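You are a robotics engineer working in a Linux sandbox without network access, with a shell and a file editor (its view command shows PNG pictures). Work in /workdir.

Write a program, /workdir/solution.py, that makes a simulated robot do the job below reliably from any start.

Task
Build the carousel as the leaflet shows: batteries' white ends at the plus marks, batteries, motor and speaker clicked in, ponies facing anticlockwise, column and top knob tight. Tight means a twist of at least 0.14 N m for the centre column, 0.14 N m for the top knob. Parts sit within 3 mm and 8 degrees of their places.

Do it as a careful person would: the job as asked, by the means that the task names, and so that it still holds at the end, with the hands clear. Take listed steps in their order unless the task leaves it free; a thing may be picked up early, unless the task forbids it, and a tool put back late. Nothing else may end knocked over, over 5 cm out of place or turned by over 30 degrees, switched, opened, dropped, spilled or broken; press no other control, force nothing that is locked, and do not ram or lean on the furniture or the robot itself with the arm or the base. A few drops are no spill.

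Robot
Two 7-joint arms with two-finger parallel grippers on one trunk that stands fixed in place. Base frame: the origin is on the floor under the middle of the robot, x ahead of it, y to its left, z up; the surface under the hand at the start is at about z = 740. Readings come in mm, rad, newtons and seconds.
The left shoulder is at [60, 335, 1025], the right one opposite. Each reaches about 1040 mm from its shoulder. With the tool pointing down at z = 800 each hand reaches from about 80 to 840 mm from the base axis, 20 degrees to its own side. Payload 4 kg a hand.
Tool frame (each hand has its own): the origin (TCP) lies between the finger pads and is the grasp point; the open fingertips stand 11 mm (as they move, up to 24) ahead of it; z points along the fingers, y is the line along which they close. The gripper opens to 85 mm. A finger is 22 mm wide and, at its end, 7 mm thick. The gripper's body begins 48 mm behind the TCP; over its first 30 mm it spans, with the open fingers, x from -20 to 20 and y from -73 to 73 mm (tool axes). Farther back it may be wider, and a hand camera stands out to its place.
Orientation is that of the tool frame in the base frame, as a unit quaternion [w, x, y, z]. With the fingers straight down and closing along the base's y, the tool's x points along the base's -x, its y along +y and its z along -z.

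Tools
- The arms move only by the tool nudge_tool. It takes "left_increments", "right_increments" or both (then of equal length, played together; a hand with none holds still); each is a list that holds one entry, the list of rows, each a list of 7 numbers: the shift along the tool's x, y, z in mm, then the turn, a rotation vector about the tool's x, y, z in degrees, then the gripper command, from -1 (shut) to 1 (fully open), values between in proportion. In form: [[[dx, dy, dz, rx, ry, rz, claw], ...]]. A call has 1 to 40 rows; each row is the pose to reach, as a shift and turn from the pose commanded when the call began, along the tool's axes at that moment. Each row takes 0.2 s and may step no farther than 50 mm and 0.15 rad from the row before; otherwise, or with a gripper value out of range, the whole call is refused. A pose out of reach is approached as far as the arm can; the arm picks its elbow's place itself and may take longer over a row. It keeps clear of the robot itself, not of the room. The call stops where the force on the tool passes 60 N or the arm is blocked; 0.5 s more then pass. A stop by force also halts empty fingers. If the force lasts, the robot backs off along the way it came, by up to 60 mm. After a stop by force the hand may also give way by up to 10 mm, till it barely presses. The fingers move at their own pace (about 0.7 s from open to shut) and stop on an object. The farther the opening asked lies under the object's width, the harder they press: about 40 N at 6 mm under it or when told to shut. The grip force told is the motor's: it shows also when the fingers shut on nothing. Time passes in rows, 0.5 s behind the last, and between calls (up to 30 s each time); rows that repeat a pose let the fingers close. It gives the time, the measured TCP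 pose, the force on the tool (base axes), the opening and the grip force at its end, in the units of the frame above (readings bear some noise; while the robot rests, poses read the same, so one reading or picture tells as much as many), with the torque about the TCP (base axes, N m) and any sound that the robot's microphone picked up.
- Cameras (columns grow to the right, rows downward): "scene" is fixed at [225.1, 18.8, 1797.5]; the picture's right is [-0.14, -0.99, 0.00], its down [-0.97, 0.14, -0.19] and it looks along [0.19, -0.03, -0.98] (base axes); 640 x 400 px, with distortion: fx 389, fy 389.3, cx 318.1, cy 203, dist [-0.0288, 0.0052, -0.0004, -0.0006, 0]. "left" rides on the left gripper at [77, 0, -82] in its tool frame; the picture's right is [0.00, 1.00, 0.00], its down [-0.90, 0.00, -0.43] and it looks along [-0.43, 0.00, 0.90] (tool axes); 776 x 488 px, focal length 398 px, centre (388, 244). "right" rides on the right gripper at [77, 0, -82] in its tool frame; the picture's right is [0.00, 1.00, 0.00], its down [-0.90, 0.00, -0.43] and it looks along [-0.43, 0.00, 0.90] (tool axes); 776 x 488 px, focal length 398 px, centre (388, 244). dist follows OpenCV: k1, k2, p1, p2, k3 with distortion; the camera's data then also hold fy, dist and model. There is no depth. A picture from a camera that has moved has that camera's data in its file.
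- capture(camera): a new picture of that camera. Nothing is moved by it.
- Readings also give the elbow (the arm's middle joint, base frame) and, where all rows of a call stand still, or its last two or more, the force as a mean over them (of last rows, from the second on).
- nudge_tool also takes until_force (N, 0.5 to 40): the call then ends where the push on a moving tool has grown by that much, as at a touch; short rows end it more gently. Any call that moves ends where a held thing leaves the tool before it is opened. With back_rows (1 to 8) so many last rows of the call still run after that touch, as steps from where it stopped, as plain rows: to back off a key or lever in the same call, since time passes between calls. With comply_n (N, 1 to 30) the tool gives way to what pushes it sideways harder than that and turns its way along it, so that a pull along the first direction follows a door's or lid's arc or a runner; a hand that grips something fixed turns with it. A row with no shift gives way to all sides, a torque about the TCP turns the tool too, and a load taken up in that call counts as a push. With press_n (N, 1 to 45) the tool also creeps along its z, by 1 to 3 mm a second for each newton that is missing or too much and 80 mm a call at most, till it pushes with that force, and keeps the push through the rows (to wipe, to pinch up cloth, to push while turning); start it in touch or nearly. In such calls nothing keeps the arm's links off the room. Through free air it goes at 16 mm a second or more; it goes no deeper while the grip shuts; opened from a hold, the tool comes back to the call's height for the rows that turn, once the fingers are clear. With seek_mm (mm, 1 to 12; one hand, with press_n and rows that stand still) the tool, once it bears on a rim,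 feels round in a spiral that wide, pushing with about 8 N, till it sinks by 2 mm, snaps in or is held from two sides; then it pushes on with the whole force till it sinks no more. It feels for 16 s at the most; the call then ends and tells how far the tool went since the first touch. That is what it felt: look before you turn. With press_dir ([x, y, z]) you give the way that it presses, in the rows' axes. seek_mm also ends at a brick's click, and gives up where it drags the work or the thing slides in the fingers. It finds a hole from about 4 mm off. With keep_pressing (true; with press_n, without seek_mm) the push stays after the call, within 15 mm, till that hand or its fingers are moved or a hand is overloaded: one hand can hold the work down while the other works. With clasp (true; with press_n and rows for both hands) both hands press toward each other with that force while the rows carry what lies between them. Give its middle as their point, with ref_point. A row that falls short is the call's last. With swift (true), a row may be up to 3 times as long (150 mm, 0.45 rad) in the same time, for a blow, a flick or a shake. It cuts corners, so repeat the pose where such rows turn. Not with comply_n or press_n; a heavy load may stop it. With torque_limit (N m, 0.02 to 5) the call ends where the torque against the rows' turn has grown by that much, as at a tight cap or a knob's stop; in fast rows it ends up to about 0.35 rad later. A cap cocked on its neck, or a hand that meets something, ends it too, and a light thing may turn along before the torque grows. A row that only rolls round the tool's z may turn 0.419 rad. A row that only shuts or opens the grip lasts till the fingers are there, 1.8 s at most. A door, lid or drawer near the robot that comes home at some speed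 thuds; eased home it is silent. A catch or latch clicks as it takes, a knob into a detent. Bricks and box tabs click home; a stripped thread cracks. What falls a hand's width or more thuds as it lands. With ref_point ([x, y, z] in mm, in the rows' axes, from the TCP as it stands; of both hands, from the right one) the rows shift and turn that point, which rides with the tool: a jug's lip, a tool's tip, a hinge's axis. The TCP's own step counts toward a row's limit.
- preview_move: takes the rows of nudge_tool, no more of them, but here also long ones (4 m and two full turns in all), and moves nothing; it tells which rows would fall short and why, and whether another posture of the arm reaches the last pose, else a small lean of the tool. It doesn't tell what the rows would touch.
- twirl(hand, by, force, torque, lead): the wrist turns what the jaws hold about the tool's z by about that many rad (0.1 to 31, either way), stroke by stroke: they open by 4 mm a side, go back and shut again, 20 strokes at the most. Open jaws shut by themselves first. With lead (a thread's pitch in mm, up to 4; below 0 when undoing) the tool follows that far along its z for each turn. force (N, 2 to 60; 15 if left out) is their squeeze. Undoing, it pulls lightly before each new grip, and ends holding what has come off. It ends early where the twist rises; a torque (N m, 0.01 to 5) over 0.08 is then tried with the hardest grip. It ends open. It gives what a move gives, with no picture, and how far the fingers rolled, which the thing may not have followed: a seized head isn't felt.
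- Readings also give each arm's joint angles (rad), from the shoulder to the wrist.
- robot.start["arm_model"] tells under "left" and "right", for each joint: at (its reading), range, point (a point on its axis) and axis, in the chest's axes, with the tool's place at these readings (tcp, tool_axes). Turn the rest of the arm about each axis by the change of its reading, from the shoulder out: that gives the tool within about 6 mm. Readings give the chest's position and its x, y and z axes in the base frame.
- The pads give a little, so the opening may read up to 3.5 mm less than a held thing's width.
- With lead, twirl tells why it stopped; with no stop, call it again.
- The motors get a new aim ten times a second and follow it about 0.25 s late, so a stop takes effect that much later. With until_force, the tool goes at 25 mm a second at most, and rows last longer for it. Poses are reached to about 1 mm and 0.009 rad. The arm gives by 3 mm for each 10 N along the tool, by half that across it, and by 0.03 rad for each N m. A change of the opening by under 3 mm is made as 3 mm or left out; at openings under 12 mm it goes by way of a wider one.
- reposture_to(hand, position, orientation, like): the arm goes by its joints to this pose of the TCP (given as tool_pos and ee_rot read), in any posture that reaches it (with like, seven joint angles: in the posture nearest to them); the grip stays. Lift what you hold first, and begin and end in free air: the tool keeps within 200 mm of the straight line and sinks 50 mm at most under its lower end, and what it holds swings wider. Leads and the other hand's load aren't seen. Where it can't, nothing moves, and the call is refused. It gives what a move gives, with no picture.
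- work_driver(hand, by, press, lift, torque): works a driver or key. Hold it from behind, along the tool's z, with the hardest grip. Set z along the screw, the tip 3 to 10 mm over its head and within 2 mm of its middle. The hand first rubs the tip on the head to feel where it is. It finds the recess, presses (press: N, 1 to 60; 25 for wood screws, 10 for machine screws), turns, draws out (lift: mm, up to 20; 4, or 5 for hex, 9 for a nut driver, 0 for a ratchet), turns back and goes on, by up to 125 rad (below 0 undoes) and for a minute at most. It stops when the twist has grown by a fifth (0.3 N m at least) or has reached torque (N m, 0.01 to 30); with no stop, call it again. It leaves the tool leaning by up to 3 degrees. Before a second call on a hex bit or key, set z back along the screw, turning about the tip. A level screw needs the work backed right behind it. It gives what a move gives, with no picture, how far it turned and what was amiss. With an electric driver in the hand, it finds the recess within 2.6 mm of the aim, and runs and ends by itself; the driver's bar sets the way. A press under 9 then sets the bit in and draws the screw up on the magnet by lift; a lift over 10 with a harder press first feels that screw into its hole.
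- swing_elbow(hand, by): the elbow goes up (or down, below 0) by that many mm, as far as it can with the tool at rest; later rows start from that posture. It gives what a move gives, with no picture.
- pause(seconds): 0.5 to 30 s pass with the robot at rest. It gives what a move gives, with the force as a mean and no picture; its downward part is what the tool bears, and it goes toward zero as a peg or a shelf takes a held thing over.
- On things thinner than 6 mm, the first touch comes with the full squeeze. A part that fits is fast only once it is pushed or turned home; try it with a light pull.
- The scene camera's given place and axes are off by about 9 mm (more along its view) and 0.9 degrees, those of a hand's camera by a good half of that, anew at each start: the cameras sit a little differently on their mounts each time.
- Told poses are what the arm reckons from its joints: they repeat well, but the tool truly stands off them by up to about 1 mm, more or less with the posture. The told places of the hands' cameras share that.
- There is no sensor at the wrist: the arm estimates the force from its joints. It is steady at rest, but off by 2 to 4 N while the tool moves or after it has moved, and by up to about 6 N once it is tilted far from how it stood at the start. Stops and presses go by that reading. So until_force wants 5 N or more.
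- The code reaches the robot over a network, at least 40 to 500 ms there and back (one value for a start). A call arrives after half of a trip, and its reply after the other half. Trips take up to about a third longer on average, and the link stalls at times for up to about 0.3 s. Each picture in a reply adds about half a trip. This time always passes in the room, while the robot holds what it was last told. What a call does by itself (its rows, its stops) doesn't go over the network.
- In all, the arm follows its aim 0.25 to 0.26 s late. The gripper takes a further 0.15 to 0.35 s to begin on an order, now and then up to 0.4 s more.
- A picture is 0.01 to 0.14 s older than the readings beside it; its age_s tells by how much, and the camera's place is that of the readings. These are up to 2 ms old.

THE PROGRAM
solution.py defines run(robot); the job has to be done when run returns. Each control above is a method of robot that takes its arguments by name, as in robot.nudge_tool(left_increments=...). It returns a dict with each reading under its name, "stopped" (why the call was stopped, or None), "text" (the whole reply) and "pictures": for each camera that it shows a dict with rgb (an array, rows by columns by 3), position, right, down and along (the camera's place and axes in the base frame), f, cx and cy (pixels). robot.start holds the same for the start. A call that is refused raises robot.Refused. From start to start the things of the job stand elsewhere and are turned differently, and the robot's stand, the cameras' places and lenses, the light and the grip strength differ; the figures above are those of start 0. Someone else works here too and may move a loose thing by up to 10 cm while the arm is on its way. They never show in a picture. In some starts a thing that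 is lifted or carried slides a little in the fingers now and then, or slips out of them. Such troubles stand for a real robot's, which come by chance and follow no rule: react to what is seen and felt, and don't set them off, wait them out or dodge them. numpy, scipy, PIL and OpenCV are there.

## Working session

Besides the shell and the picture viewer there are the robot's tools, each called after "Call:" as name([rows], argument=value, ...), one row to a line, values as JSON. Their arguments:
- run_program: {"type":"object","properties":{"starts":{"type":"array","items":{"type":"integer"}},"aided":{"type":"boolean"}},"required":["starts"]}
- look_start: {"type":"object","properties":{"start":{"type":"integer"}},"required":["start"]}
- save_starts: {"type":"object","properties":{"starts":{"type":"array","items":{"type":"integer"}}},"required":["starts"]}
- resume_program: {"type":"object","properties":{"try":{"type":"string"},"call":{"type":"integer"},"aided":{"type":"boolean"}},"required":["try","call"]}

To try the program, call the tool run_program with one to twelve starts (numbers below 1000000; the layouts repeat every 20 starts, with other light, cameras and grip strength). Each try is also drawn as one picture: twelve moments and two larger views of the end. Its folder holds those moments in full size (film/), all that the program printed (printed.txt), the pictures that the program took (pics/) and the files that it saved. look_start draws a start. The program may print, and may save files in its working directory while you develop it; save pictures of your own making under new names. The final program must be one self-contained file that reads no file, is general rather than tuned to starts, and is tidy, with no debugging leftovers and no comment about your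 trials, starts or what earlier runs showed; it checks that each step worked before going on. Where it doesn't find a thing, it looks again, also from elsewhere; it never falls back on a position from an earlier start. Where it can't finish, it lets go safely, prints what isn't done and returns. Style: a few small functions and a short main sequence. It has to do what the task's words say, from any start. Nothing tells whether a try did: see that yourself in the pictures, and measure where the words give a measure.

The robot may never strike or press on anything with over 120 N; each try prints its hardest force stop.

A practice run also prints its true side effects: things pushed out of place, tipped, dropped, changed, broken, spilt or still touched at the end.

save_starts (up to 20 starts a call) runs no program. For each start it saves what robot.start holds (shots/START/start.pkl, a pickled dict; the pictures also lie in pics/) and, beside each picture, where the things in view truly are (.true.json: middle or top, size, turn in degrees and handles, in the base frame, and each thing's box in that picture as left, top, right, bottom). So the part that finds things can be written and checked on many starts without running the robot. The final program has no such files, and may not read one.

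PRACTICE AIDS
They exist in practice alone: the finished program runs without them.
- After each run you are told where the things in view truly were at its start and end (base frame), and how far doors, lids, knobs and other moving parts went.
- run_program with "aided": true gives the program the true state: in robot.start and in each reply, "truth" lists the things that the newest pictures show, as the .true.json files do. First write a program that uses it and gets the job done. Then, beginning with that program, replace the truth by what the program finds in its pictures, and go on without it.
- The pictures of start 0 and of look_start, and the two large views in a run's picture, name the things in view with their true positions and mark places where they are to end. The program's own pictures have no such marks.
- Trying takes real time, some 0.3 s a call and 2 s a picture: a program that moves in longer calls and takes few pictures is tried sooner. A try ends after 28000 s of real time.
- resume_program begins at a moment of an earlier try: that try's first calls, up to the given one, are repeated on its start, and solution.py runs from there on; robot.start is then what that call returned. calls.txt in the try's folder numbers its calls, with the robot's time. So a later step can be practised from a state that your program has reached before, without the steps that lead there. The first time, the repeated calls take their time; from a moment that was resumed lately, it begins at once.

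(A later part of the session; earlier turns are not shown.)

```bash
cd /workdir/dev; ls; wc -l src/*; cat build.sh; cat src/a_geom.py src/b_models.py
```

```text
build.sh
colstat.py
data.py
ed.py
g1.pkl
geo.py
geo2.py
lg.py
lib0.py
mont.py
pfit.py
refit.py
rl.py
sift_cal.py
src
src_015
t_cal.py
t_det.py
t_fake.py
tv.py
vn.py
   71 src/a_geom.py
  294 src/b_models.py
  220 src/c_vision.py
  118 src/d_arm.py
  204 src/e_bench.py
  335 src/f_job.py
   43 src/z_shim.py
 1285 total
cd /workdir/dev/src; cat a_geom.py b_models.py c_vision.py d_arm.py e_bench.py f_job.py z_shim.py > /workdir/solution.py
"""Builds the toy carousel with two arms, guided by the hand cameras.

Lengths are in mm, angles in degrees and forces in N. Poses are 4 x 4 matrices in the robot's base frame.
Each part has its origin at the middle of its underside, with z up.
"""
from copy import copy
from dataclasses import dataclass, replace
from itertools import product

import cv2
import numpy as np
from numpy.linalg import inv, norm
from scipy.spatial.transform import Rotation

TABLE = 740.0


class Trouble(Exception):
    """A step did not work out."""


# ---------------------------------------------------------------- poses

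def frame(rotation, place=(0, 0, 0)):
    T = np.eye(4)
    T[:3, :3], T[:3, 3] = rotation.as_matrix(), place
    return T


def pose(x=0.0, y=0.0, z=0.0, yaw=0.0, pitch=0.0, roll=0.0):
    return frame(Rotation.from_euler("ZYX", [yaw, pitch, roll], degrees=True), (x, y, z))


def from_step(step):
    """The pose for a shift and a rotation vector."""
    return frame(Rotation.from_rotvec(step[3:], degrees=True), step[:3])


def to_step(T):
    return np.r_[T[:3, 3], Rotation.from_matrix(T[:3, :3]).as_rotvec(degrees=True)]


def apply(T, points):
    return np.asarray(points) @ T[:3, :3].T + T[:3, 3]


def unit(v):
    return v / np.maximum(norm(v, axis=-1, keepdims=True), 1e-9)


def heading(v):
    return np.degrees(np.arctan2(v[1], v[0]))


def yaw_of(T):
    return heading(T[:2, 0])


def tilt_of(T):
    return np.degrees(np.arccos(np.clip(T[2, 2], -1, 1)))


def apart(A, B):
    """The level distance between two poses."""
    return norm(A[:2, 3] - B[:2, 3])


DOWN = pose(pitch=180)
CAMERA = pose(76.8, 0.1, -81.9, pitch=-25.45) @ pose(yaw=90)


# ---------------------------------------------------------------- shapes
# A curve is an array of samples: point, tangent, the way it faces (zero: all ways), radius of a rod round it.
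# A solid is the array of the corners of a convex body.

def curve(points, tangents, facing=0.0, radius=0.0):
    zero = np.zeros_like(points, float)
    return np.c_[points, zero + tangents, zero + facing, zero[:, 0] + radius]


def ring(r, z, n=24, face=0, x=0.0, start=0.5):
    """An anticlockwise circle; with face 1 only its near half counts, with -1 only its far half."""
    a = np.radians(start + np.arange(n) * 360 / n)
    out = np.c_[np.cos(a), np.sin(a), 0 * a]
    return curve(out * r + [x, 0, z], np.cross([0, 0, 1], out), out * face)


def line(a, b, n=4, radius=0.0, facing=0.0):
    a, b = np.array(a, float), np.array(b, float)
    return curve(np.linspace(a, b, n + 2)[1:-1], unit(b - a), facing, radius)


def rod(a, b, radius, n=8):
    """Both outlines of a cylinder."""
    return np.vstack([line(a, b, n, radius), line(b, a, n, radius)])


def polygon(corners, z, face=0, pitch=2.0):
    corners = np.c_[corners, np.full(len(corners), z)]
    return np.vstack([line(a, b, max(1, int(norm(b - a) / pitch) - 1), facing=face * np.cross(unit(b - a), [0, 0, 1]))
                      for a, b in zip(corners, np.roll(corners, -1, axis=0))])


def oblong(x0, x1, half, z, face=0, pitch=2.0):
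    return polygon([(x0, -half), (x1, -half), (x1, half), (x0, half)], z, face, pitch)


def hexagon(flats, z, start=0):
    return polygon(ring(flats / 3 ** 0.5, z, 6, start=start)[:, :2], z, pitch=1.2)


def patch(xs, ys, zs):
    return curve(np.array(list(product(xs, ys, zs)), float), 0.0)


def halo(r, height, n=12):
    """Points that are seen just outside an upright drum."""
    return np.vstack([ring(r, 0, n, 1), ring(r, height, n, -1)])


def moved(samples, *poses):
    return np.vstack([np.c_[apply(T, samples[:, :3]), samples[:, 3:6] @ T[:3, :3].T,
                            samples[:, 6:9] @ T[:3, :3].T, samples[:, 9:]] for T in poses])


def drum(r, z0, z1):
    n = max(8, int(r / 2))
    return np.vstack([ring(r, z0, n), ring(r, z1, n)])[:, :3]


def block(x0, x1, half, z0, z1):
    return patch((x0, x1), (-half, half), (z0, z1))[:, :3]


# ---------------------------------------------------------------- the kit
# Colours are told against the blue mat: log(red / green), log(blue / green), log(brightness), then their spreads.

COLOURS = {
    "mat": (0.0, -0.01, -0.15, 0.06, 0.05, 0.4),
    "border": (0.14, -0.11, 0.2, 0.03, 0.025, 0.35),
    "other mat": (-0.04, -0.3, -0.2, 0.06, 0.05, 0.3),
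    "teal": (-0.95, -0.08, -0.55, 0.42, 0.08, 0.6),
    "sheen": (-0.15, -0.125, -0.05, 0.15, 0.035, 0.5),
    "white": (0.2, -0.2, 0.4, 0.04, 0.035, 0.35),
    "cream": (0.235, -0.3, 0.45, 0.06, 0.05, 0.35),
    "silver": (0.15, -0.14, 0.3, 0.06, 0.05, 0.35),
    "black": (0.16, -0.15, -0.85, 0.08, 0.07, 0.4),
    "red": (1.15, -0.28, -0.3, 0.33, 0.1, 0.5),
    "green": (-0.2, -0.34, -0.6, 0.12, 0.07, 0.25),
    "yellow": (0.44, -1.15, -0.25, 0.1, 0.35, 0.5),
    "sky": (-0.28, -0.08, 0.05, 0.08, 0.05, 0.4),
    "blue": (-0.2, 0.42, -0.35, 0.17, 0.19, 0.5),
    "brown": (0.57, -0.46, -0.5, 0.14, 0.12, 0.5),
    "dot": (0.8, -0.2, -0.4, 0.24, 0.07, 0.5),
}
TABLE_TOP = "mat|border|other mat"
# How red, green, blue, log(red / green) and log(blue / green) change across an edge.
CHANGES = {
    "any": (0, 0, 0, 0, 0),
    "lighter": (1, 1, 1, 0, 0),
    "darker": (-1, -1, -1, 0, 0),
    "to red": (0, -1, -1, 0, 0),
    "from red": (0, 1, 1, 0, 0),
    "to teal": (-1, 1, 1, 0, 0),
    "from teal": (1, 0, 0, 0, 0),
    "to green": (-1, 2, -1, 0, 0),
    "to brown": (0, 0, 0, 1, 0),
    "to yellow": (0, 0, 0, 0, -1),
    "from yellow": (0, 0, 0, 0, 1),
}
SIXTHS = [pose(yaw=60 * k) for k in range(6)]
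BAYS = [pose(y=43), pose(y=-43)]
PLUSES = [pose(21, 63, 4.2), pose(21, -63, 4.2)]


@dataclass(eq=False)
class Kind:
    """What a thing looks like. The first three groups of spots hardly depend on how it is turned."""
    name: str
    spots: list
    solids: list
    edges: np.ndarray = None
    period: int = 0
    grid: float = 2.0
    count: int = 1
    width: float = 0.0
    tips: tuple = ()
    grips: tuple = tuple(range(0, 360, 15))
    leeway: int = 0

    @property
    def radius(self):
        return norm(np.vstack(self.solids)[:, :2], axis=1).max()

    @property
    def height(self):
        return np.vstack(self.solids)[:, 2].max()


def edges(*groups):
    """Joins curves, each with the change of colour from its outer (right) side to its inner side."""
    return np.vstack([np.c_[samples, np.tile(unit(CHANGES[change]), (len(samples), 1))] for change, samples in groups])


def plus_outline():
    arm = np.vstack([line((2, -2, 0), (8, -2, 0), 3), line((8, -2, 0), (8, 2, 0), 1), line((8, 2, 0), (2, 2, 0), 3)])
    return moved(arm, *[pose(yaw=90 * k) for k in range(4)])


def flanks(*curves):
    """Curves as they are seen from a pony's right side, and their mirror images for its left side."""
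    right = np.vstack(curves)
    right[:, 6:9] = (0, -1, 0)
    return np.vstack([right, right * (1, -1, 1, -1, 1, -1, 1, -1, 1, 1)])


BASE = Kind(
    "base",
    [("teal|sheen", ring(40, 10, 7)), ("teal|sheen", np.vstack([ring(76, 4, 24, 1), ring(74, 24, 24, -1)])),
     ("not teal", halo(84, 26, 24)), ("not teal", moved(patch((-27.4, 27.6), (-3, 3), [18]), *BAYS)),
     ("white|silver", moved(ring(3, 0, 4, start=0), *PLUSES))],
    [drum(80, 0, 4), drum(6, 0, 44), drum(3, 44, 56),
     *[apply(pose(yaw=a), block(77, 80, 11, 0, 26)) for a in range(0, 360, 15)]],
    edges(("from teal", moved(plus_outline(), *PLUSES)), ("from teal", hexagon(10, 44, 30)),
          ("from teal", moved(np.vstack([oblong(-28.5, -26.3, 6, 19), oblong(26.5, 28.7, 6, 19)]), *BAYS)),
          ("to teal", ring(80, 25.7, 80, -1)), ("darker", ring(77, 25.7, 80)),
          ("lighter", ring(16.7, 9, x=-50)), ("darker", ring(14.55, 9, x=-50))),
    period=360, grid=5, width=10, tips=(0, 0, 31), grips=(30, 90, 150, 210, 270, 330))
BATTERY = Kind(
    "battery",
    [("green", ring(2, 7, 3)), ("green", ring(5, 7, 6)), ("not green", ring(30, 7, 8)),
     ("green", patch((-22, -14), (-3, 3), [12])), ("green", patch([7.5], (-4, 4), [12.5])),
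     ("white", patch((12.5, 21), (-3, 3), [13])),
     ("not green", patch((-20, -5), (-12, 12), [7])), ("not white", patch([17], (-12, 12), [7]))],
    [block(-25, 25, 7, 0, 14)],
    edges(("to green", rod((-26, 0, 7), (11, 0, 7), 7, 12)), ("lighter", rod((10, 0, 7), (25, 0, 7), 7.1, 5)),
          ("lighter", moved(ring(7, 0, 30, 1), pose(10, 0, 7, pitch=90)))),
    period=360, count=2, width=14, tips=(0, 0, 3), grips=(0, 180))
SPEAKER = Kind(
    "speaker",
    [("black", ring(7.8, 12, 8)), ("silver", ring(2, 13, 4)), ("silver", ring(11.4, 12, 12)),
     ("not black", halo(20, 12))],
    [drum(14, 0, 12)],
    edges(("darker", ring(14, 11.5, 40, -1)), ("darker", ring(14, 0, 24, 1)), ("lighter", ring(12.5, 12, 32)),
          ("darker", ring(10.4, 12, 32)), ("lighter", ring(5.1, 12.3, 16))),
    width=28, tips=(0, 0, 6.5))
MOTOR = Kind(
    "motor",
    [("dot", ring(0.8, 15, 3)), ("not dot", ring(4.8, 15, 8)), ("not red|cream|yellow", ring(7, 15, 8)),
     ("silver", patch((5, 8, 11), (-4, 4), [15])), ("black", patch([-6], (-1, 1), [14.5])),
     ("white|silver", patch((21, 23), [0], [8])), ("not white", patch([22], (-7, 7), [8]))],
    [block(-9, 16.3, 10, 0, 15), block(16.3, 25, 3, 4, 11)],
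    edges(("to red", ring(2.7, 15, 16)), ("lighter", oblong(-2.95, 16.15, 6.6, 15)),
          ("lighter", rod((19, 0, 7.5), (25, 0, 7.5), 3, 4))),
    period=360, width=20, tips=(3.75, 0, 6), grips=(0, 180))
GEAR = Kind(
    "crown gear",
    [("black", ring(2, 15, 4)), ("white", ring(20, 5, 12)), ("not white", halo(29, 5, 16)),
     ("white", ring(7.7, 15, 8))],
    [drum(24.4, 0, 5), drum(9.3, 0, 15)],
    edges(("lighter", ring(24.4, 5, 40, -1)), ("lighter", ring(9.3, 15)), ("darker", hexagon(10.5, 15))),
    period=60, width=18.6, tips=(0, 0, 7))
TURNTABLE = Kind(
    "turntable",
    [("cream", ring(32, 4, 7)), ("cream", ring(66, 4, 17)), ("not cream", halo(76, 4, 24)),
     ("red", ring(72.5, 4, 24)), ("red", moved(patch([54], (-6.5, 6.5), [11]), *SIXTHS)),
     ("cream", moved(patch([54], (-17, 17), [6]), *SIXTHS))],
    [drum(75, 0, 14), drum(13, 0, 16)],
    edges(("to brown", np.vstack([ring(75, 4.2, 80, -1), ring(75, 0, 80, 1)])), ("from red", ring(70, 4.2, 80)),
          ("darker", hexagon(10.5, 16)), ("lighter", ring(13, 16)),
          ("to red", moved(np.vstack([oblong(48.1, 59.9, 7.9, 14, -1, 3), oblong(48.1, 59.9, 7.9, 4.2, 1, 3)]), *SIXTHS))),
    period=60, grid=4, width=26, tips=(0, 0, 7))
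COLUMN = Kind(
    "centre column",
    [("sky|teal", np.vstack([ring(8, z, 6, 1) for z in (25, 45)])), ("yellow", ring(8, 86, 8)),
     ("not yellow", ring(15, 88, 12, -1)), ("not yellow", patch([0], [0], (95, 110))),
     ("not mat", ring(9, 5, 8, 1))],
    [drum(11, 0, 87), drum(3, 87, 123)],
    edges(("to yellow", np.vstack([ring(11, 87, 32, -1), ring(11, 81, 32, 1), ring(11, 0, 32, 1)])),
          ("from yellow", ring(10, 14, 24, 1)), ("to teal", rod((0, 0, 14), (0, 0, 76), 10, 12)),
          ("any", rod((0, 0, 90), (0, 0, 122), 2.9, 6))),
    width=21, tips=(0, 0, 62))
PONY = Kind(
    "pony",
    [("yellow", patch([0], [0], (68, 75, 82))), ("blue|yellow", ring(3.7, 49, 8)), ("not yellow", ring(7, 86, 8, -1)),
     ("white", patch((-13, -9), (-3, 3), [47])), ("white", patch((16, 21), (-3, 3), [56])),
     ("brown", patch([-20], [0], [44]))],
    [block(-5, 5, 3, 0, 12), block(-24, 21, 6, 22, 50), block(6, 25, 6, 45, 66), drum(2.5, 12, 84)],
    edges(("to yellow", np.vstack([ring(2.5, 84, 12, -1), rod((0, 0, 50), (0, 0, 85), 2.5), oblong(-5, 5, 3, 0, 1, 0.8)])),
          ("to yellow", flanks(line((5, -3, 0), (5, -1, 12)), line((-5, -1, 12), (-5, -3, 0)))),
          ("darker", np.vstack([line((4.2, -6, 49), (4.2, 6, 49)), line((-5.35, 6, 49), (-5.35, -6, 49))])),
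          ("darker", flanks(line((-5, -6, 40.9), (4, -6, 40.9), 5), moved(ring(0.6, 56.5, 8), pose(16, -6)))),
          ("lighter", flanks(line((-5, 4.15, 47.1), (-17, 4.15, 47.1), 6, 2))),
          ("to brown", flanks(line((-17, 2, 46.7), (-22, 2, 45), 5), line((-22.3, 2, 44), (-22.3, -2, 44), 3),
                              line((-22.7, -2, 34.8), (-20.3, -2, 34.8), 3)))),
    period=360, count=6, width=5, tips=(0, 0, 68), grips=(90, 270), leeway=45)
CANOPY = Kind(
    "canopy",
    [("red", ring(8, 40, 6)), ("not mat", ring(68, 11, 16)), ("not red", halo(81, 10, 24)),
     ("red", moved(patch((35, 65), (-6, 6), [17]), *[pose(yaw=15) @ T for T in SIXTHS])),
     ("cream", moved(patch((35, 65), (-6, 6), [17]), *[pose(yaw=45) @ T for T in SIXTHS]))],
    [drum(75, 0, 18), drum(50, 10, 28), drum(12, 28, 40)],
    edges(("any", np.vstack([ring(12, 40), ring(75, 10, 60, -1, start=3), ring(75, 0, 60, 1, start=3)])),
          ("darker", ring(3.4, 40, 12)),
          ("to red", moved(line((16, 0, 26.9), (76, 0, 9.7), 9), *SIXTHS)),
          ("from red", moved(line((16, 0, 26.9), (76, 0, 9.7), 9), *[pose(yaw=30) @ T for T in SIXTHS]))),
    period=60, grid=4, width=24, tips=(0, 0, 30))
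COLLAR = Kind(
    "collar",
    [("cream", ring(6.8, 8, 8)), ("not cream", halo(14, 8)), ("not cream", ring(1, 8, 3))],
    [drum(10, 0, 8)],
    edges(("lighter", ring(10, 8, 40)), ("darker", ring(3.4, 8, 16))),
    width=20, tips=(0, 0, 2))
KNOB = Kind(
    "top knob",
    [("yellow", ring(8.5, 10, 8)), ("not yellow", halo(16, 22)), ("yellow", patch([0], [0], (22, 26))),
     *[("yellow", ring(1, z, 3)) for z in (9, 13, 17)]],
    [drum(11, 0, 13), drum(9, 13, 30)],
    edges(("to yellow", np.vstack([ring(11, 13, 40, -1), ring(11, 0, 40, 1), rod((0, 0, 0), (0, 0, 13), 11, 5)]))),
    width=22, tips=(0, 0, 3))
CELL_REST = Kind(
    "cell rest",
    [("black", ring(12, 4, 5)), ("black", ring(27, 4, 12)), ("not black", ring(53, 2, 16)),
     ("black", oblong(-31, 31, 26, 4, pitch=10)), ("not black", oblong(-41, 41, 36, 2, pitch=12))],
    [block(-36, 36, 31, 0, 4), *[drum(2, 0, 10) + (x, y, 0) for x in (-29, -11, 11, 29) for y in (-22, 22)]],
    period=180, grid=5)
PONY_STAND = Kind(
    "pony stand",
    [("black|white", ring(15, 5, 5)), ("black|white", ring(34, 5, 12)), ("not black", ring(108, 2, 16)),
     ("black", oblong(-86, 86, 35, 5, pitch=12)), ("not black", oblong(-99, 99, 47, 2, pitch=12))],
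    [block(-92, 92, 40, 0, 5), *[block(-8, 8, 6, 0, 14) + (x, y, 0) for x in (-66, 0, 66) for y in (-25, 25)]],
    period=180, grid=6)
LEAFLET = Kind(
    "leaflet",
    [("white", patch([3], [0], [5])), ("mat", patch([-9], [0], [0])), ("not mat", patch((10, 20, 30), [0], [30])),
     ("white", line((3, -215, 5), (3, 215, 5), 24)), ("not white", line((-8, -215, 0), (-8, 215, 0), 24)),
     ("not mat", patch([10], (-200, 200), [20])), ("not white", patch([3], (-222, 222), [5]))],
    [block(x, 270 - x, 212, 0, 2 * x + 30) for x in range(0, 135, 15)], period=360, grid=6)
PARTS = [BASE, TURNTABLE, CANOPY, PONY, COLUMN, GEAR, BATTERY, SPEAKER, KNOB, COLLAR, MOTOR]
FIXTURES = [LEAFLET, CELL_REST, PONY_STAND]


@dataclass(eq=False)
class Step:
    """A part's seat, told against the part in sight below it (the anchor), and how far above it the way is free."""
    kind: Kind
    anchor: Kind
    seat: np.ndarray
    entry: float
    slack: float
    fastening: str = ""


STEPS = [
    *[Step(BATTERY, BASE, bay @ pose(z=7.8), 15, 6.5, "click") for bay in BAYS],
    Step(SPEAKER, BASE, pose(-50, 0, 4), 9, 3.3, "click"),
    Step(MOTOR, BASE, pose(43.75, 0, 4, yaw=180), 12, 4.5, "click"),
    Step(GEAR, BASE, pose(z=15, yaw=30), 45, 2.5),
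    Step(TURNTABLE, BASE, pose(z=30, yaw=30), 30, 2.5),
    Step(COLUMN, TURNTABLE, pose(z=16), 14, 7, "screw"),
    *[Step(PONY, TURNTABLE, socket @ pose(54, 0, 4, yaw=90), 14, 2.5) for socket in SIXTHS],
    Step(CANOPY, TURNTABLE, pose(z=82, yaw=30), 44, 2.5),
    Step(COLLAR, CANOPY, pose(z=40), 22, 2.5),
    Step(KNOB, CANOPY, pose(z=48), 14, 7.5, "screw"),
]
```

```bash
cd /workdir/dev; cat src/c_vision.py src/d_arm.py
```

```text
# ---------------------------------------------------------------- seeing

def colour_features(rgb):
    logs = np.log(rgb + 8)
    return np.dstack([logs[..., 0] - logs[..., 1], logs[..., 2] - logs[..., 1], logs.mean(axis=2)])


def mat_colour(views):
    """The commonest bluish colour in these pictures."""
    samples = np.vstack([colour_features(view.rgb[::6, ::6]).reshape(-1, 3) for view in views])
    colour = np.median(samples[norm(samples[:, :2] - (-0.17, 0.12), axis=1) < 0.14], axis=0)
    for _ in range(5):
        colour = np.median(samples[norm(samples[:, :2] - colour[:2], axis=1) < 0.06], axis=0)
    return colour


def finger_solids(opening):
    """The pads and the links behind them, in the tool's frame."""
    y, tip = opening / 2, 24.2 - max(0.0, opening - 25) ** 2 / 280
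    pad = patch((-11, 0, 11), (y, y + 7), (tip, tip - 38))[:, :3]
    back = patch((-8, 8), [y + 12.5], (tip - 6, tip - 38))[:, :3]
    corners = [(y, tip - 37), (y + 14, tip - 37), (y + 25, tip - 41), (y + 31, tip - 46),
               (48 + 0.6 * y, -42), (64 + 0.3 * y, -62), (5, -62)]
    links = [(x, *yz) for x in (-16, -8, 0, 8, 16) for yz in corners]
    return [np.array(solid) * (1, side, 1) for solid in (np.vstack([pad, back]), links) for side in (1, -1)]


class View:
    """A picture of a hand camera."""

    def __init__(self, arm, picture):
        axes = np.array([picture["right"], picture["down"], picture["along"]]).T
        self.arm, self.focal = arm, picture["f"]
        self.told = frame(Rotation.from_matrix(axes), picture["position"])
        self.tool = self.told @ inv(CAMERA)
        self.rgb = cv2.GaussianBlur(picture["rgb"].astype(np.float32), (0, 0), 0.6)
        self.size = np.array(self.rgb.shape[1::-1])
        self.clear = np.zeros(self.rgb.shape[:2], np.uint8)
        self.clear[4:-4, 4:-4] = 1
        self.maps = {}
        self.hide(finger_solids(arm.width), self.tool)

    @property
    def camera(self):
        return self.told @ self.arm.mount

    def project(self, points):
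        q = apply(inv(self.camera), points)
        return q[..., :2] / np.maximum(q[..., 2:], 5.0) * self.focal + (self.size - 1) / 2

    def hide(self, solids, T):
        for solid in solids:
            hull = cv2.convexHull(self.project(apply(T, solid)).round().astype(np.int32))
            cv2.fillConvexPoly(self.clear, hull, 0)
            cv2.polylines(self.clear, [hull], True, 0, 4)

    def behind(self, things):
        """The same picture, leaving out what these things cover."""
        view = copy(self)
        view.clear = self.clear.copy()
        for thing in things:
            view.hide(thing.kind.solids, thing.pose)
        return view

    def cells(self, pixels):
        column, row = np.moveaxis(np.clip(pixels + 0.5, 0, self.size - 1).astype(int), -1, 0)
        return row, column

    def faces(self, points, facing):
        return (unit(self.camera[:3, 3] - points) * facing).sum(-1) >= 0.03 * norm(facing, axis=-1)

    def match(self, colour, cells):
        """How well these pixels match the colour, from 0 to 1."""
        if colour.startswith("not "):
            return 1 - self.match(colour[4:], cells)
        if "|" in colour:
            return np.max([self.match(one, cells) for one in colour.split("|")], axis=0)
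        if colour not in self.maps:
            if "features" not in self.maps:
                self.maps["features"] = colour_features(self.rgb) - self.arm.mat
            mean, spread = np.float32(COLOURS[colour]).reshape(2, 3)
            distance = (((self.maps["features"] - mean) / spread) ** 2) @ np.ones(3, np.float32)
            self.maps[colour] = (1 / (1 + (distance / 3) ** 3)).astype(np.float16)
        return self.maps[colour][cells].astype(np.float32)


def spot_match(view, colour, spots, places):
    """How well one group of spots matches at each place (x, y, z, yaw), and which share of it is in sight."""
    turn = np.exp(1j * np.radians(places[:, 3:]))

    def turned(v):
        flat = (v[:, 0] + 1j * v[:, 1]) * turn
        return np.stack([flat.real, flat.imag, np.broadcast_to(v[:, 2], flat.shape)], axis=-1)

    points = turned(spots[:, :3]) + places[:, None, :3]
    counts = view.faces(places[:, None, :3], turned(spots[:, 6:9])) if spots[:, 6:9].any() else np.ones(points.shape[:2])
    cells = view.cells(view.project(points))
    seen = view.clear[cells] * counts
    match = ((view.match(colour, cells) * seen).sum(1) + 0.05) / (seen.sum(1) + 0.1)
    return match, (seen.sum(1) + 0.01) / (counts.sum(1) + 0.01)


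def rate(view, spots, places, floor=0.0):
    """Scores places from 0 to 1, dropping those at which a group of spots matches under the floor."""
    total, sight = np.zeros(len(places)), np.zeros(len(places))
    for colour, group in spots:
        match, seen = spot_match(view, colour, group, places)
        keep = match >= floor
        places, total, sight = places[keep], (total + np.log(match))[keep], (sight + seen)[keep]
    return places, np.exp(total / len(spots) ** 0.5) * np.minimum(1, 0.2 + sight / len(spots))


def likeness(view, kind, T):
    return rate(view, kind.spots, np.array([[*T[:3, 3], yaw_of(T)]]))[1][0]


def best_of(places, scores, number):
    order = np.argsort(-scores)[:number]
    return places[order], scores[order]


def polish(view, kind, place):
    """The middle of the best-scoring places near this one."""
    for scale in (1.0, 0.5, 0.25):
        shifts = np.arange(-2, 3) * scale * kind.grid / 2
        turns = np.degrees(shifts / kind.radius) * 1.5 if kind.period else [0]
        places, scores = rate(view, kind.spots, place + np.array(list(product(shifts, shifts, [0], turns))))
        place = np.average(places, axis=0, weights=np.exp(40 * (scores - scores.max())))
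    return scores.max(), pose(*place)


def on_table(view, kind, T):
    """A factor that favours hits with the table top around them."""
    match, _ = spot_match(view, TABLE_TOP, ring(kind.radius + 10, 0), np.array([[*T[:3, 3], 0]]))
    return 1.0 if kind is PONY else 0.6 + 0.4 * min(1.0, match[0] / 0.7)


def detect(view, kind, centre, span, z=TABLE):
    """The likeliest poses of a kind within a square round the centre, best first, each with its score."""
    steps = np.arange(-span, span + 1, kind.grid)
    x, y = np.meshgrid(centre[0] + steps, centre[1] + steps)
    places = np.c_[x.ravel(), y.ravel(), np.full(x.size, z), np.zeros(x.size)]
    places = places[view.clear[view.cells(view.project(places[:, :3] + kind.spots[0][1][:, :3].mean(0)))] > 0]
    places, scores = best_of(*rate(view, kind.spots[:3], places, 0.25), 3000)
    turns = np.arange(0, kind.period or 1, min(15, 1.5 * np.degrees(kind.grid / kind.radius)))
    places = (places[:, None] + np.outer(turns, (0, 0, 0, 1))).reshape(-1, 4)
    places, scores = best_of(*rate(view, kind.spots[3:] + kind.spots[:3], places, 0.1), 3000)
    found = []
    while len(places) and len(found) < kind.count + 2 and scores[0] > 0.1:
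        found.append(polish(view, kind, places[0]))
        others = norm(places[:, :2] - places[0, :2], axis=1) > 0.55 * kind.radius + 4
        places, scores = places[others], scores[others]
    return sorted(found, key=lambda hit: -hit[0])


def outline(view, samples):
    """Where edge samples lie in the picture, and their outward normals there."""
    points, tangents = samples[:, :3], samples[:, 3:6]
    points = points + unit(np.cross(tangents, view.camera[:3, 3] - points)) * samples[:, 9:10]
    pixels = view.project(points)
    along = unit(view.project(points + 0.1 * tangents) - pixels)
    return pixels, np.c_[-along[:, 1], along[:, 0]]


def find_edges(view, samples, reach):
    """The picture's edges near the samples: their pixels, normals and strengths, and which are in sight."""
    pixels, normals = outline(view, samples)
    steps = np.arange(-reach - 1, reach + 1.01, 0.5)
    across = pixels[:, None] + normals[:, None] * steps[:, None]
    along = normals[:, None, ::-1] * (1, -1)
    profile = sum(cv2.remap(view.rgb, np.float32(across + k * along), None, cv2.INTER_CUBIC,
                            borderMode=cv2.BORDER_REPLICATE) for k in (-1, 0, 1)) / 3
    profile = np.dstack([profile / np.exp(view.arm.mat[2]), colour_features(np.maximum(profile, 0))[..., :2]])
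    light, hue = np.split(profile[:, :-2] - profile[:, 2:], [3], axis=-1)
    wanted_light, wanted_hue = np.split(samples[:, None, 10:], [3], axis=-1)
    change = np.where(wanted_light.any(-1), (light * wanted_light).sum(-1), norm(light, axis=-1))
    change *= np.where(wanted_hue.any(-1), np.clip((hue * wanted_hue).sum(-1) / 0.07, 0, 1), 1)
    before, here, after = change[:, :-2], change[:, 1:-1], change[:, 2:]
    peaks = np.where((here >= before) & (here > after), here * np.exp(-(steps[2:-2] / reach) ** 2), 0)
    best = np.arange(len(samples)), peaks.argmax(1)
    offsets = steps[2:-2][best[1]] + np.clip((before - after) / np.minimum(before - 2 * here + after, -1e-6), -1, 1)[best] / 4
    in_sight = (view.clear[view.cells(pixels)] > 0) & view.faces(samples[:, :3], samples[:, 6:9])
    strength = np.clip(peaks[best] * 25 - 0.4, 0, 1)
    return pixels + normals * offsets[:, None], normals, strength * in_sight, in_sight


def solve(model, spreads, reaches):
    """Fits numbers with these expected spreads so that the model's edges meet those in the pictures.

    model(numbers) gives pairs of a view and edge samples. Returns the numbers and the share of edges that are met.
    """
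    spreads = np.array(spreads, float)
    numbers, free = np.zeros(len(spreads)), spreads > 0
    for reach in reaches:
        found = [find_edges(view, samples, reach) for view, samples in model(numbers)]
        strength = np.concatenate([f[2] for f in found])

        def misses(trial):
            return np.concatenate([((outline(view, samples)[0] - f[0]) * f[1]).sum(1)
                                   for (view, samples), f in zip(model(trial), found)])

        miss = left = misses(numbers)
        slopes = np.array([(misses(numbers + 0.01 * e) - miss) / 0.01 for e in np.eye(len(spreads))[free]])
        for scale in np.linspace(reach, reach / 4, 8):
            weighted = slopes * strength / (1 + (left / scale) ** 2)
            step = -np.linalg.solve(weighted @ slopes.T + np.diag(spreads[free] ** -2),
                                    weighted @ miss + numbers[free] / spreads[free] ** 2)
            left = miss + step @ slopes
        numbers[free] += step
    model(numbers)
    return numbers, (strength / (1 + left ** 4)).sum() / (sum(f[3].sum() for f in found) + 3)


def refine(views, kind, T, spreads=(20, 20, 0, 0, 0, 30), reaches=(8, 5, 3, 2, 1.5)):
    """The pose near T at which the kind's edges fit best, and the share of them that are met."""
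    spreads = np.array(spreads) * (1, 1, 1, 1, 1, kind.period > 0)
    step, share = solve(lambda s: [(view, moved(kind.edges, T @ from_step(s))) for view in views], spreads, reaches)
    return T @ from_step(step), share


# ---------------------------------------------------------------- the arms

TIP = 24.2
WRIST = 310.0
REACH = 722.0
MAX_ROLL = 150.0


def hand_points(opening):
    """Points on the fingers, the gripper's body, its camera and the wrist, in the tool's frame."""
    body = [patch((-55, -38, 38, 64, 82, 100), (-21, 0, 21), [-83]), ring(40, -85, 12), ring(55, -170, 12)]
    return np.vstack(finger_solids(opening) + [np.vstack(body)[:, :3]])


class Arm:
    """One arm. Its aim is the pose last commanded, from which the rows of a move count."""

    def __init__(self, robot, side):
        self.robot, self.side = robot, side
        self.sign = 1 if side == "left" else -1
        self.shoulder = np.add(robot.start["chest position"], robot.start["arm_model"][side]["point"][1])
        self.mount, self.calibrated, self.mat = np.eye(4), False, None
        self.load, self.hold = None, None
        self.reply, self.clicked = robot.start, False
        self.aim, self.opening = self.tool, 85.0

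    def reading(self, name):
        return np.array(self.reply[f"{self.side}_{name}"], float)

    @property
    def tool(self):
        return frame(Rotation.from_quat(np.roll(self.reading("ee_rot"), -1)), self.reading("tool_pos"))

    @property
    def width(self):
        return float(self.reading("grip_width"))

    def stretch(self, T):
        return norm(apply(T, (0, 0, -WRIST)) - self.shoulder)

    def within_reach(self, T, pivot=0.0):
        """The pose, leaned about a point on the tool's axis as far as is needed to reach it."""
        axis = unit(np.cross(T[:3, 3] - self.shoulder, (0, 0, 1))) @ T[:3, :3]
        for _ in range(80):
            if self.stretch(T) > REACH + 2:
                T = T @ from_step(np.r_[0, 0, pivot, axis / 2]) @ pose(z=-pivot)
        return T

    def split(self, T):
        """A pose as place, lean and roll; the roll is zero in the middle of the wrist's range."""
        turn = Rotation.from_matrix((T @ DOWN)[:3, :3])
        yaw = 2 * heading(turn.as_quat()[[3, 2]])
        lean = (turn * Rotation.from_euler("z", -yaw, degrees=True)).as_rotvec(degrees=True)
        return np.r_[T[:3, 3], lean[:2], (yaw - heading(T[:3, 3] - self.shoulder)) % 360 - 180]

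    def join(self, v):
        return from_step(np.r_[v[:5], 0]) @ pose(yaw=v[5] + 180 + heading(v[:3] - self.shoulder)) @ DOWN

    def path(self, start, goal, stride=40.0):
        """Poses from start to goal, a row apart, that keep the wrist within its range."""
        a, b = self.split(start), self.split(goal)
        wrist = -self.sign * np.degrees(self.reading("joint angles")[6])
        for end in (a, b):
            if abs(end[5]) > MAX_ROLL + 10:
                end[5] += 360 * round((wrist - end[5]) / 360)
        count = int(max(norm((b - a)[:3]) / stride, norm((b - a)[3:]) / 8)) + 1
        while True:
            poses = [self.join(v) for v in np.linspace(a, b, count + 1)]
            poses = [start] + [self.within_reach(T) for T in poses[1:-1]] + [goal]
            if all(norm(to_step(inv(p) @ q)[3:]) < 8.4 for p, q in zip(poses, poses[1:])):
                return poses[1:]
            if count > 300:
                raise Trouble("a pose is out of reach")
            count += 1 + count // 8

    def follow(self, poses, **options):
        """Plays the poses as rows. Tells whether a wanted force or torque stop came."""
        for k in range(0, len(poses), 40):
            part = poses[k:k + 40]
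            rows = [[*to_step(inv(self.aim) @ T).tolist(), self.opening / 42.5 - 1] for T in part]
            try:
                self.reply = self.robot.nudge_tool(**{f"{self.side}_increments": [rows]}, **options)
            except self.robot.Refused as refusal:
                raise Trouble(f"a move was refused: {refusal}") from refusal
            self.clicked |= "snap" in self.reply["text"]
            stop = self.reply["stopped"]
            if any(T is not self.aim for T in part):
                self.aim = part[-1] if options and not stop else self.tool
            if self.load and self.width < 0.4 * self.load.kind.width:
                name, self.load = self.load.kind.name, None
                raise Trouble(f"the {name} slipped out of the fingers")
            if stop and not options:
                raise Trouble(f"the arm was stopped: {stop}")
            if stop:
                return True
            if not options and norm(to_step(inv(part[-1]) @ self.tool)) > 10:
                raise Trouble("the arm fell short of its goal")
        return False

    def slide(self, goal, stride=20.0, settle=0, **options):
        return self.follow(self.path(self.aim, goal, stride) + [goal] * settle, **options)

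    def rise(self, by, stride=12.0):
        self.slide(self.within_reach(pose(z=by) @ self.aim), stride)

    def sink(self, goal, force, stride=3.0):
        """Goes down toward the goal till the push has grown by the force, and eases off."""
        if not self.slide(goal, stride, until_force=force):
            self.slide(self.tool)

    def set_fingers(self, opening):
        self.opening = float(opening)
        self.follow([self.aim])

    def look(self):
        return View(self, self.robot.capture(camera=self.side)["pictures"][self.side])
```

```bash
cd /workdir/dev; cat src/e_bench.py src/z_shim.py
```

```text
# ---------------------------------------------------------------- the bench

MAP_CORNER, MAP_CELL, MAP_SHAPE = np.array([0.0, -1000.0]), 2.0, (1000, 700)
SURVEY = [(400, 400, 0), (560, 420, 25), (640, 170, 25), (480, 140, 20), (400, 130, 0)]
WIDER_SURVEY = [(380, 560, 0), (520, 600, 20), (720, 400, 25), (560, 280, 10), (560, 0, 10), (330, 270, 0)]


@dataclass(eq=False)
class Thing:
    kind: Kind
    pose: np.ndarray
    built: bool = False


class Bench:
    """The two arms and what is known to be on the table."""

    def __init__(self, robot):
        self.arms = [Arm(robot, "left"), Arm(robot, "right")]
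        self.things, self.views = [], []

    def loose(self, kind):
        return [thing for thing in self.things if thing.kind is kind and not thing.built]

    def built(self, kind):
        for thing in self.things:
            if thing.kind is kind and thing.built:
                return thing
        raise Trouble(f"the {kind.name} was not found")

    def above(self, thing):
        """The parts that are built on top of this one."""
        return [other for other in self.things if thing.built and other.built and other.pose[2, 3] > thing.pose[2, 3]]

    def update(self, thing, T):
        """Notes a new pose. What is already built moves as one."""
        shift = T @ inv(thing.pose)
        for other in self.things:
            if other is thing or (other.built and thing.built):
                other.pose = shift @ other.pose

    def relief(self, margin, without=None):
        """A function that tells how high points are above the things below them, each grown by the margin."""
        heights = np.full(MAP_SHAPE, TABLE, np.float32)
        solids = [apply(thing.pose, s) for thing in self.things if thing is not without for s in thing.kind.solids]
        for solid in sorted(solids, key=lambda s: s[:, 2].max()):
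            grown = (solid[:, None, :2] + ring(margin, 0, 8)[:, :2]).reshape(-1, 2)
            hull = cv2.convexHull(((grown - MAP_CORNER) / MAP_CELL).round().astype(np.int32))
            cv2.fillConvexPoly(heights, hull, float(solid[:, 2].max()))

        def gaps(points):
            cells = np.clip(((points[:, :2] - MAP_CORNER) / MAP_CELL).round(), 0, np.flip(MAP_SHAPE) - 1).astype(int)
            return points[:, 2] - heights[cells[:, 1], cells[:, 0]]

        return gaps

    def travel(self, arm, goal, opening=None):
        """Takes the hand over everything in its way to the goal, with the other arm out of the way."""
        for other in self.arms:
            if other is not arm:
                self.park(other)
        self.cross(arm, goal, opening)

    def cross(self, arm, goal, opening=None):
        points = np.vstack([hand_points(arm.width), hand_points(opening or arm.width)])
        if arm.load:
            points = np.vstack([points, apply(arm.hold, np.vstack(arm.load.kind.solids))])
        gaps = self.relief(14, arm.load)
        height = max(T[2, 3] + 15 - gaps(apply(T, points)).min() for T in [arm.aim] + arm.path(arm.aim, goal, 10))
        over = [arm.within_reach(pose(z=max(0, height - T[2, 3])) @ T) for T in (arm.aim, goal)]
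        if norm(over[0] - arm.aim) > 0.5:
            arm.slide(over[0], 30)
        arm.opening = arm.opening if opening is None else opening
        arm.follow(arm.path(arm.aim, over[1]) + [over[1]] + arm.path(over[1], goal, 30) + [goal])

    def park(self, arm):
        rest = arm.join(np.array([370, 560 * arm.sign, TABLE + 290, 0, 0, 0]))
        if norm(arm.aim - rest) > 20:
            self.cross(arm, rest)

    def search(self, kind, views, z=TABLE):
        """Hits for a kind in these pictures, best first, each judged by all pictures that show its place."""
        hits = []
        for view in views:
            for score, T in detect(view, kind, view.camera[:2, 3], 420, z):
                if score > 0.45:
                    others = [likeness(v, kind, T) for v in views if v.clear[v.cells(v.project(T[:3, 3]))]]
                    hits.append(((0.6 * score + 0.4 * np.mean(others + [score])) * on_table(view, kind, T), T))
        return sorted(hits, key=lambda hit: -hit[0])

    def take_stock(self, kinds):
        """Finds the loose things of these kinds in the survey's pictures."""
        self.things = [thing for thing in self.things if thing.built or thing.kind not in kinds]
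        for kind in kinds:
            wanted = kind.count - sum(thing.kind is kind for thing in self.things)
            hits = self.search(kind, self.views, TABLE + 5 * (kind is PONY)) if wanted else []
            if kind is not BASE:
                hits = [(score - max(0, apart(T, self.built(BASE).pose) - 450) / 600, T) for score, T in hits]
            for score, T in sorted(hits, key=lambda hit: -hit[0]):
                taken = any(apart(T, t.pose) < max(kind.radius, t.kind.radius) for t in self.things if t.kind in PARTS)
                if wanted and score > 0.5 and not (taken and kind in PARTS):
                    self.things.append(Thing(kind, T, built=kind is BASE))
                    wanted -= 1

    def ground(self, T):
        """The height of the table, or of the plate that lies on it, at this place."""
        for plate in self.loose(CELL_REST) + self.loose(PONY_STAND):
            corner = plate.kind.solids[0].max(axis=0)
            if (abs((inv(plate.pose) @ T)[:2, 3]) < corner[:2]).all():
                return TABLE + corner[2]
        return TABLE

    def missing(self):
        return [kind for kind in PARTS if sum(thing.kind is kind for thing in self.things) < kind.count]

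    def look_around(self, stations):
        for arm in self.arms:
            for x, y, lean in stations:
                place = np.array([x, y * arm.sign, TABLE + 285])
                self.travel(arm, arm.within_reach(arm.join(np.r_[place, 0, 0, 0]) @ pose(pitch=lean)), 85)
                self.views.append(arm.look())
            if arm.mat is None:
                arm.mat = mat_colour(self.views[-len(stations):])

    def find_carousel(self):
        """Finds what is already built by its topmost large part."""
        for thing in [t for kind in (CANOPY, TURNTABLE, BASE) for t in self.things if t.kind is kind and t.built][:1]:
            for _, T in self.search(thing.kind, self.views, thing.pose[2, 3])[:1]:
                self.update(thing, nearest_turn(thing.kind, T, thing.pose))

    def survey(self):
        """Looks the table over, and from more places if something is missing."""
        self.views = []
        for stations in (SURVEY, WIDER_SURVEY):
            self.look_around(stations)
            if not all(arm.calibrated for arm in self.arms):
                self.take_stock([BASE, TURNTABLE, CANOPY, PONY, COLUMN, LEAFLET])
                for arm in reversed(self.arms):
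                    self.calibrate(arm)
            self.find_carousel()
            self.take_stock(PARTS + FIXTURES)
            note('missing', [k.name for k in self.missing()])
            if not self.missing():
                return

    def calibrate(self, arm):
        """Works out how the hand's camera truly sits, from pictures of one large part from four sides."""
        large = [thing for thing in self.things if thing.kind in (TURNTABLE, CANOPY, BASE)]
        target = min(large, key=lambda thing: norm(thing.pose[:3, 3] - arm.shoulder))
        views = []
        for roll, height in ((-135, 150), (-45, 190), (45, 150), (135, 190)):
            over = arm.join(np.r_[apply(target.pose, (0, 0, height)), 0, 0, roll]) @ pose(x=-20)
            self.travel(arm, arm.within_reach(over, height), 85)
            views.append(arm.look())
        hits = [detect(view, target.kind, target.pose[:2, 3], 60) for view in views]
        if not all(hits):
            raise Trouble(f"the {target.kind.name} is not where it was")
        seen = [hit[0][1] for hit in hits]
        start = pose(*np.mean(seen, axis=0)[:3, 3], yaw_of(seen[-1]))
        shift = np.mean([(start - T)[:3, 3] @ view.told[:3, :3] for T, view in zip(seen, views)], axis=0)

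        def model(numbers):
            arm.mount = pose(*shift) @ from_step(numbers[:6])
            target.pose = start @ pose(*numbers[6:8], yaw=numbers[8])
            return [(view, moved(target.kind.edges, target.pose)) for view in views]

        _, share = solve(model, (5, 5, 5, 1, 1, 1, 20, 20, 20), (24, 16, 10, 6, 3, 2, 1.5))
        note('calib', arm.side, target.kind.name, to_step(arm.mount), share)
        if share < 0.75:
            arm.mount = np.eye(4)
            raise Trouble("the camera could not be calibrated")
        arm.calibrated = True

    def sight(self, view, thing):
        """Measures a thing in a close picture. Returns how far it is from where it was thought to be."""
        kind, view = thing.kind, view.behind(self.above(thing))
        for guess in self.guesses(view, thing):
            turns = (0, 20, 40) if kind is GEAR else (0,)
            T, share = max((refine([view], kind, guess @ pose(yaw=a)) for a in turns), key=lambda fit: fit[1])
            note('sight', kind.name, likeness(view, kind, T), share, to_step(inv(thing.pose) @ nearest_turn(kind, T, thing.pose)), view=view, kind=kind, T=T)
            if share > 0.45 and share + likeness(view, kind, T) > 0.9:
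                distance = apart(T, thing.pose)
                self.update(thing, nearest_turn(kind, T, thing.pose))
                return distance
        return np.inf

    def guesses(self, view, thing):
        """Rough poses for a thing, from its known place outward."""
        if thing.built:
            yield thing.pose
        rivals = [other.pose for other in self.things if other.kind is thing.kind and other is not thing]
        z = thing.pose[2, 3] if thing.built else self.ground(thing.pose)
        for span in (12, 130):
            for score, T in detect(view, thing.kind, thing.pose[:2, 3], span, z):
                if score > 0.25 and all(apart(T, rival) > 12 for rival in rivals):
                    yield T


def nearest_turn(kind, T, like):
    """Of the poses that look the same as T, the one that is turned most like another."""
    turn = yaw_of(inv(T) @ like)
    return T @ pose(yaw=kind.period * round(turn / kind.period) if kind.period else turn)




# ---- practice shim ----
import pickle as _pickle, traceback as _tb
np.set_printoptions(precision=2, suppress=True, linewidth=200)
_N = [0]; _NOTES = []
def note(*a, view=None, kind=None, T=None):
    text = f'{_N[0]:4d} ' + ' '.join(f'{x:.2f}' if isinstance(x, (float, np.floating)) else str(x) for x in a)
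    if not _NOTES: _NOTES.extend([open('notes.txt', 'w'), open('notes.pkl', 'wb')])
    _NOTES[0].write(text + '\n'); _NOTES[0].flush()
    if view is not None:
        _pickle.dump((text, view.n, view.arm.mount, view.arm.mat, view.arm.width, kind.name, T), _NOTES[1]); _NOTES[1].flush()
_print = print
def print(*a):
    note('PRINT', *a); _print(_N[0], *a)
_vinit = View.__init__
def _vi(s, *a):
    _vinit(s, *a); s.n = _N[0]
View.__init__ = _vi
def debug_hold(arm):
    arm.look()
class _Log:
    def __init__(s, robot):
        s.r = robot; s.Refused = robot.Refused; s.start = robot.start; s.f = open('log.pkl', 'wb')
        s.put('start', {}, robot.start)
    def put(s, name, kw, r):
        if isinstance(r, dict):
            r = dict(r); r['pictures'] = {c: {k: v for k, v in p.items() if k != 'rgb'} for c, p in (r.get('pictures') or {}).items()}
            for l in r['text'].split('\n'):
                if l and not l.startswith(('t:', 'left_', 'right_', 'chest', 'taken')) and 'allow a turn' not in l and 'as much as was asked' not in l: note('   >', l[:230])
        _pickle.dump((name, kw, r), s.f); s.f.flush()
    def __getattr__(s, name):
        def call(**kw):
            _N[0] += 1
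            try: r = getattr(s.r, name)(**kw)
            except s.Refused as e:
                s.put(name, kw, str(e)); raise
            s.put(name, kw, r); return r
        return call
_run = run
def run(robot):
    try: _run(_Log(robot))
    except Trouble as e: print('TROUBLE', e)
```

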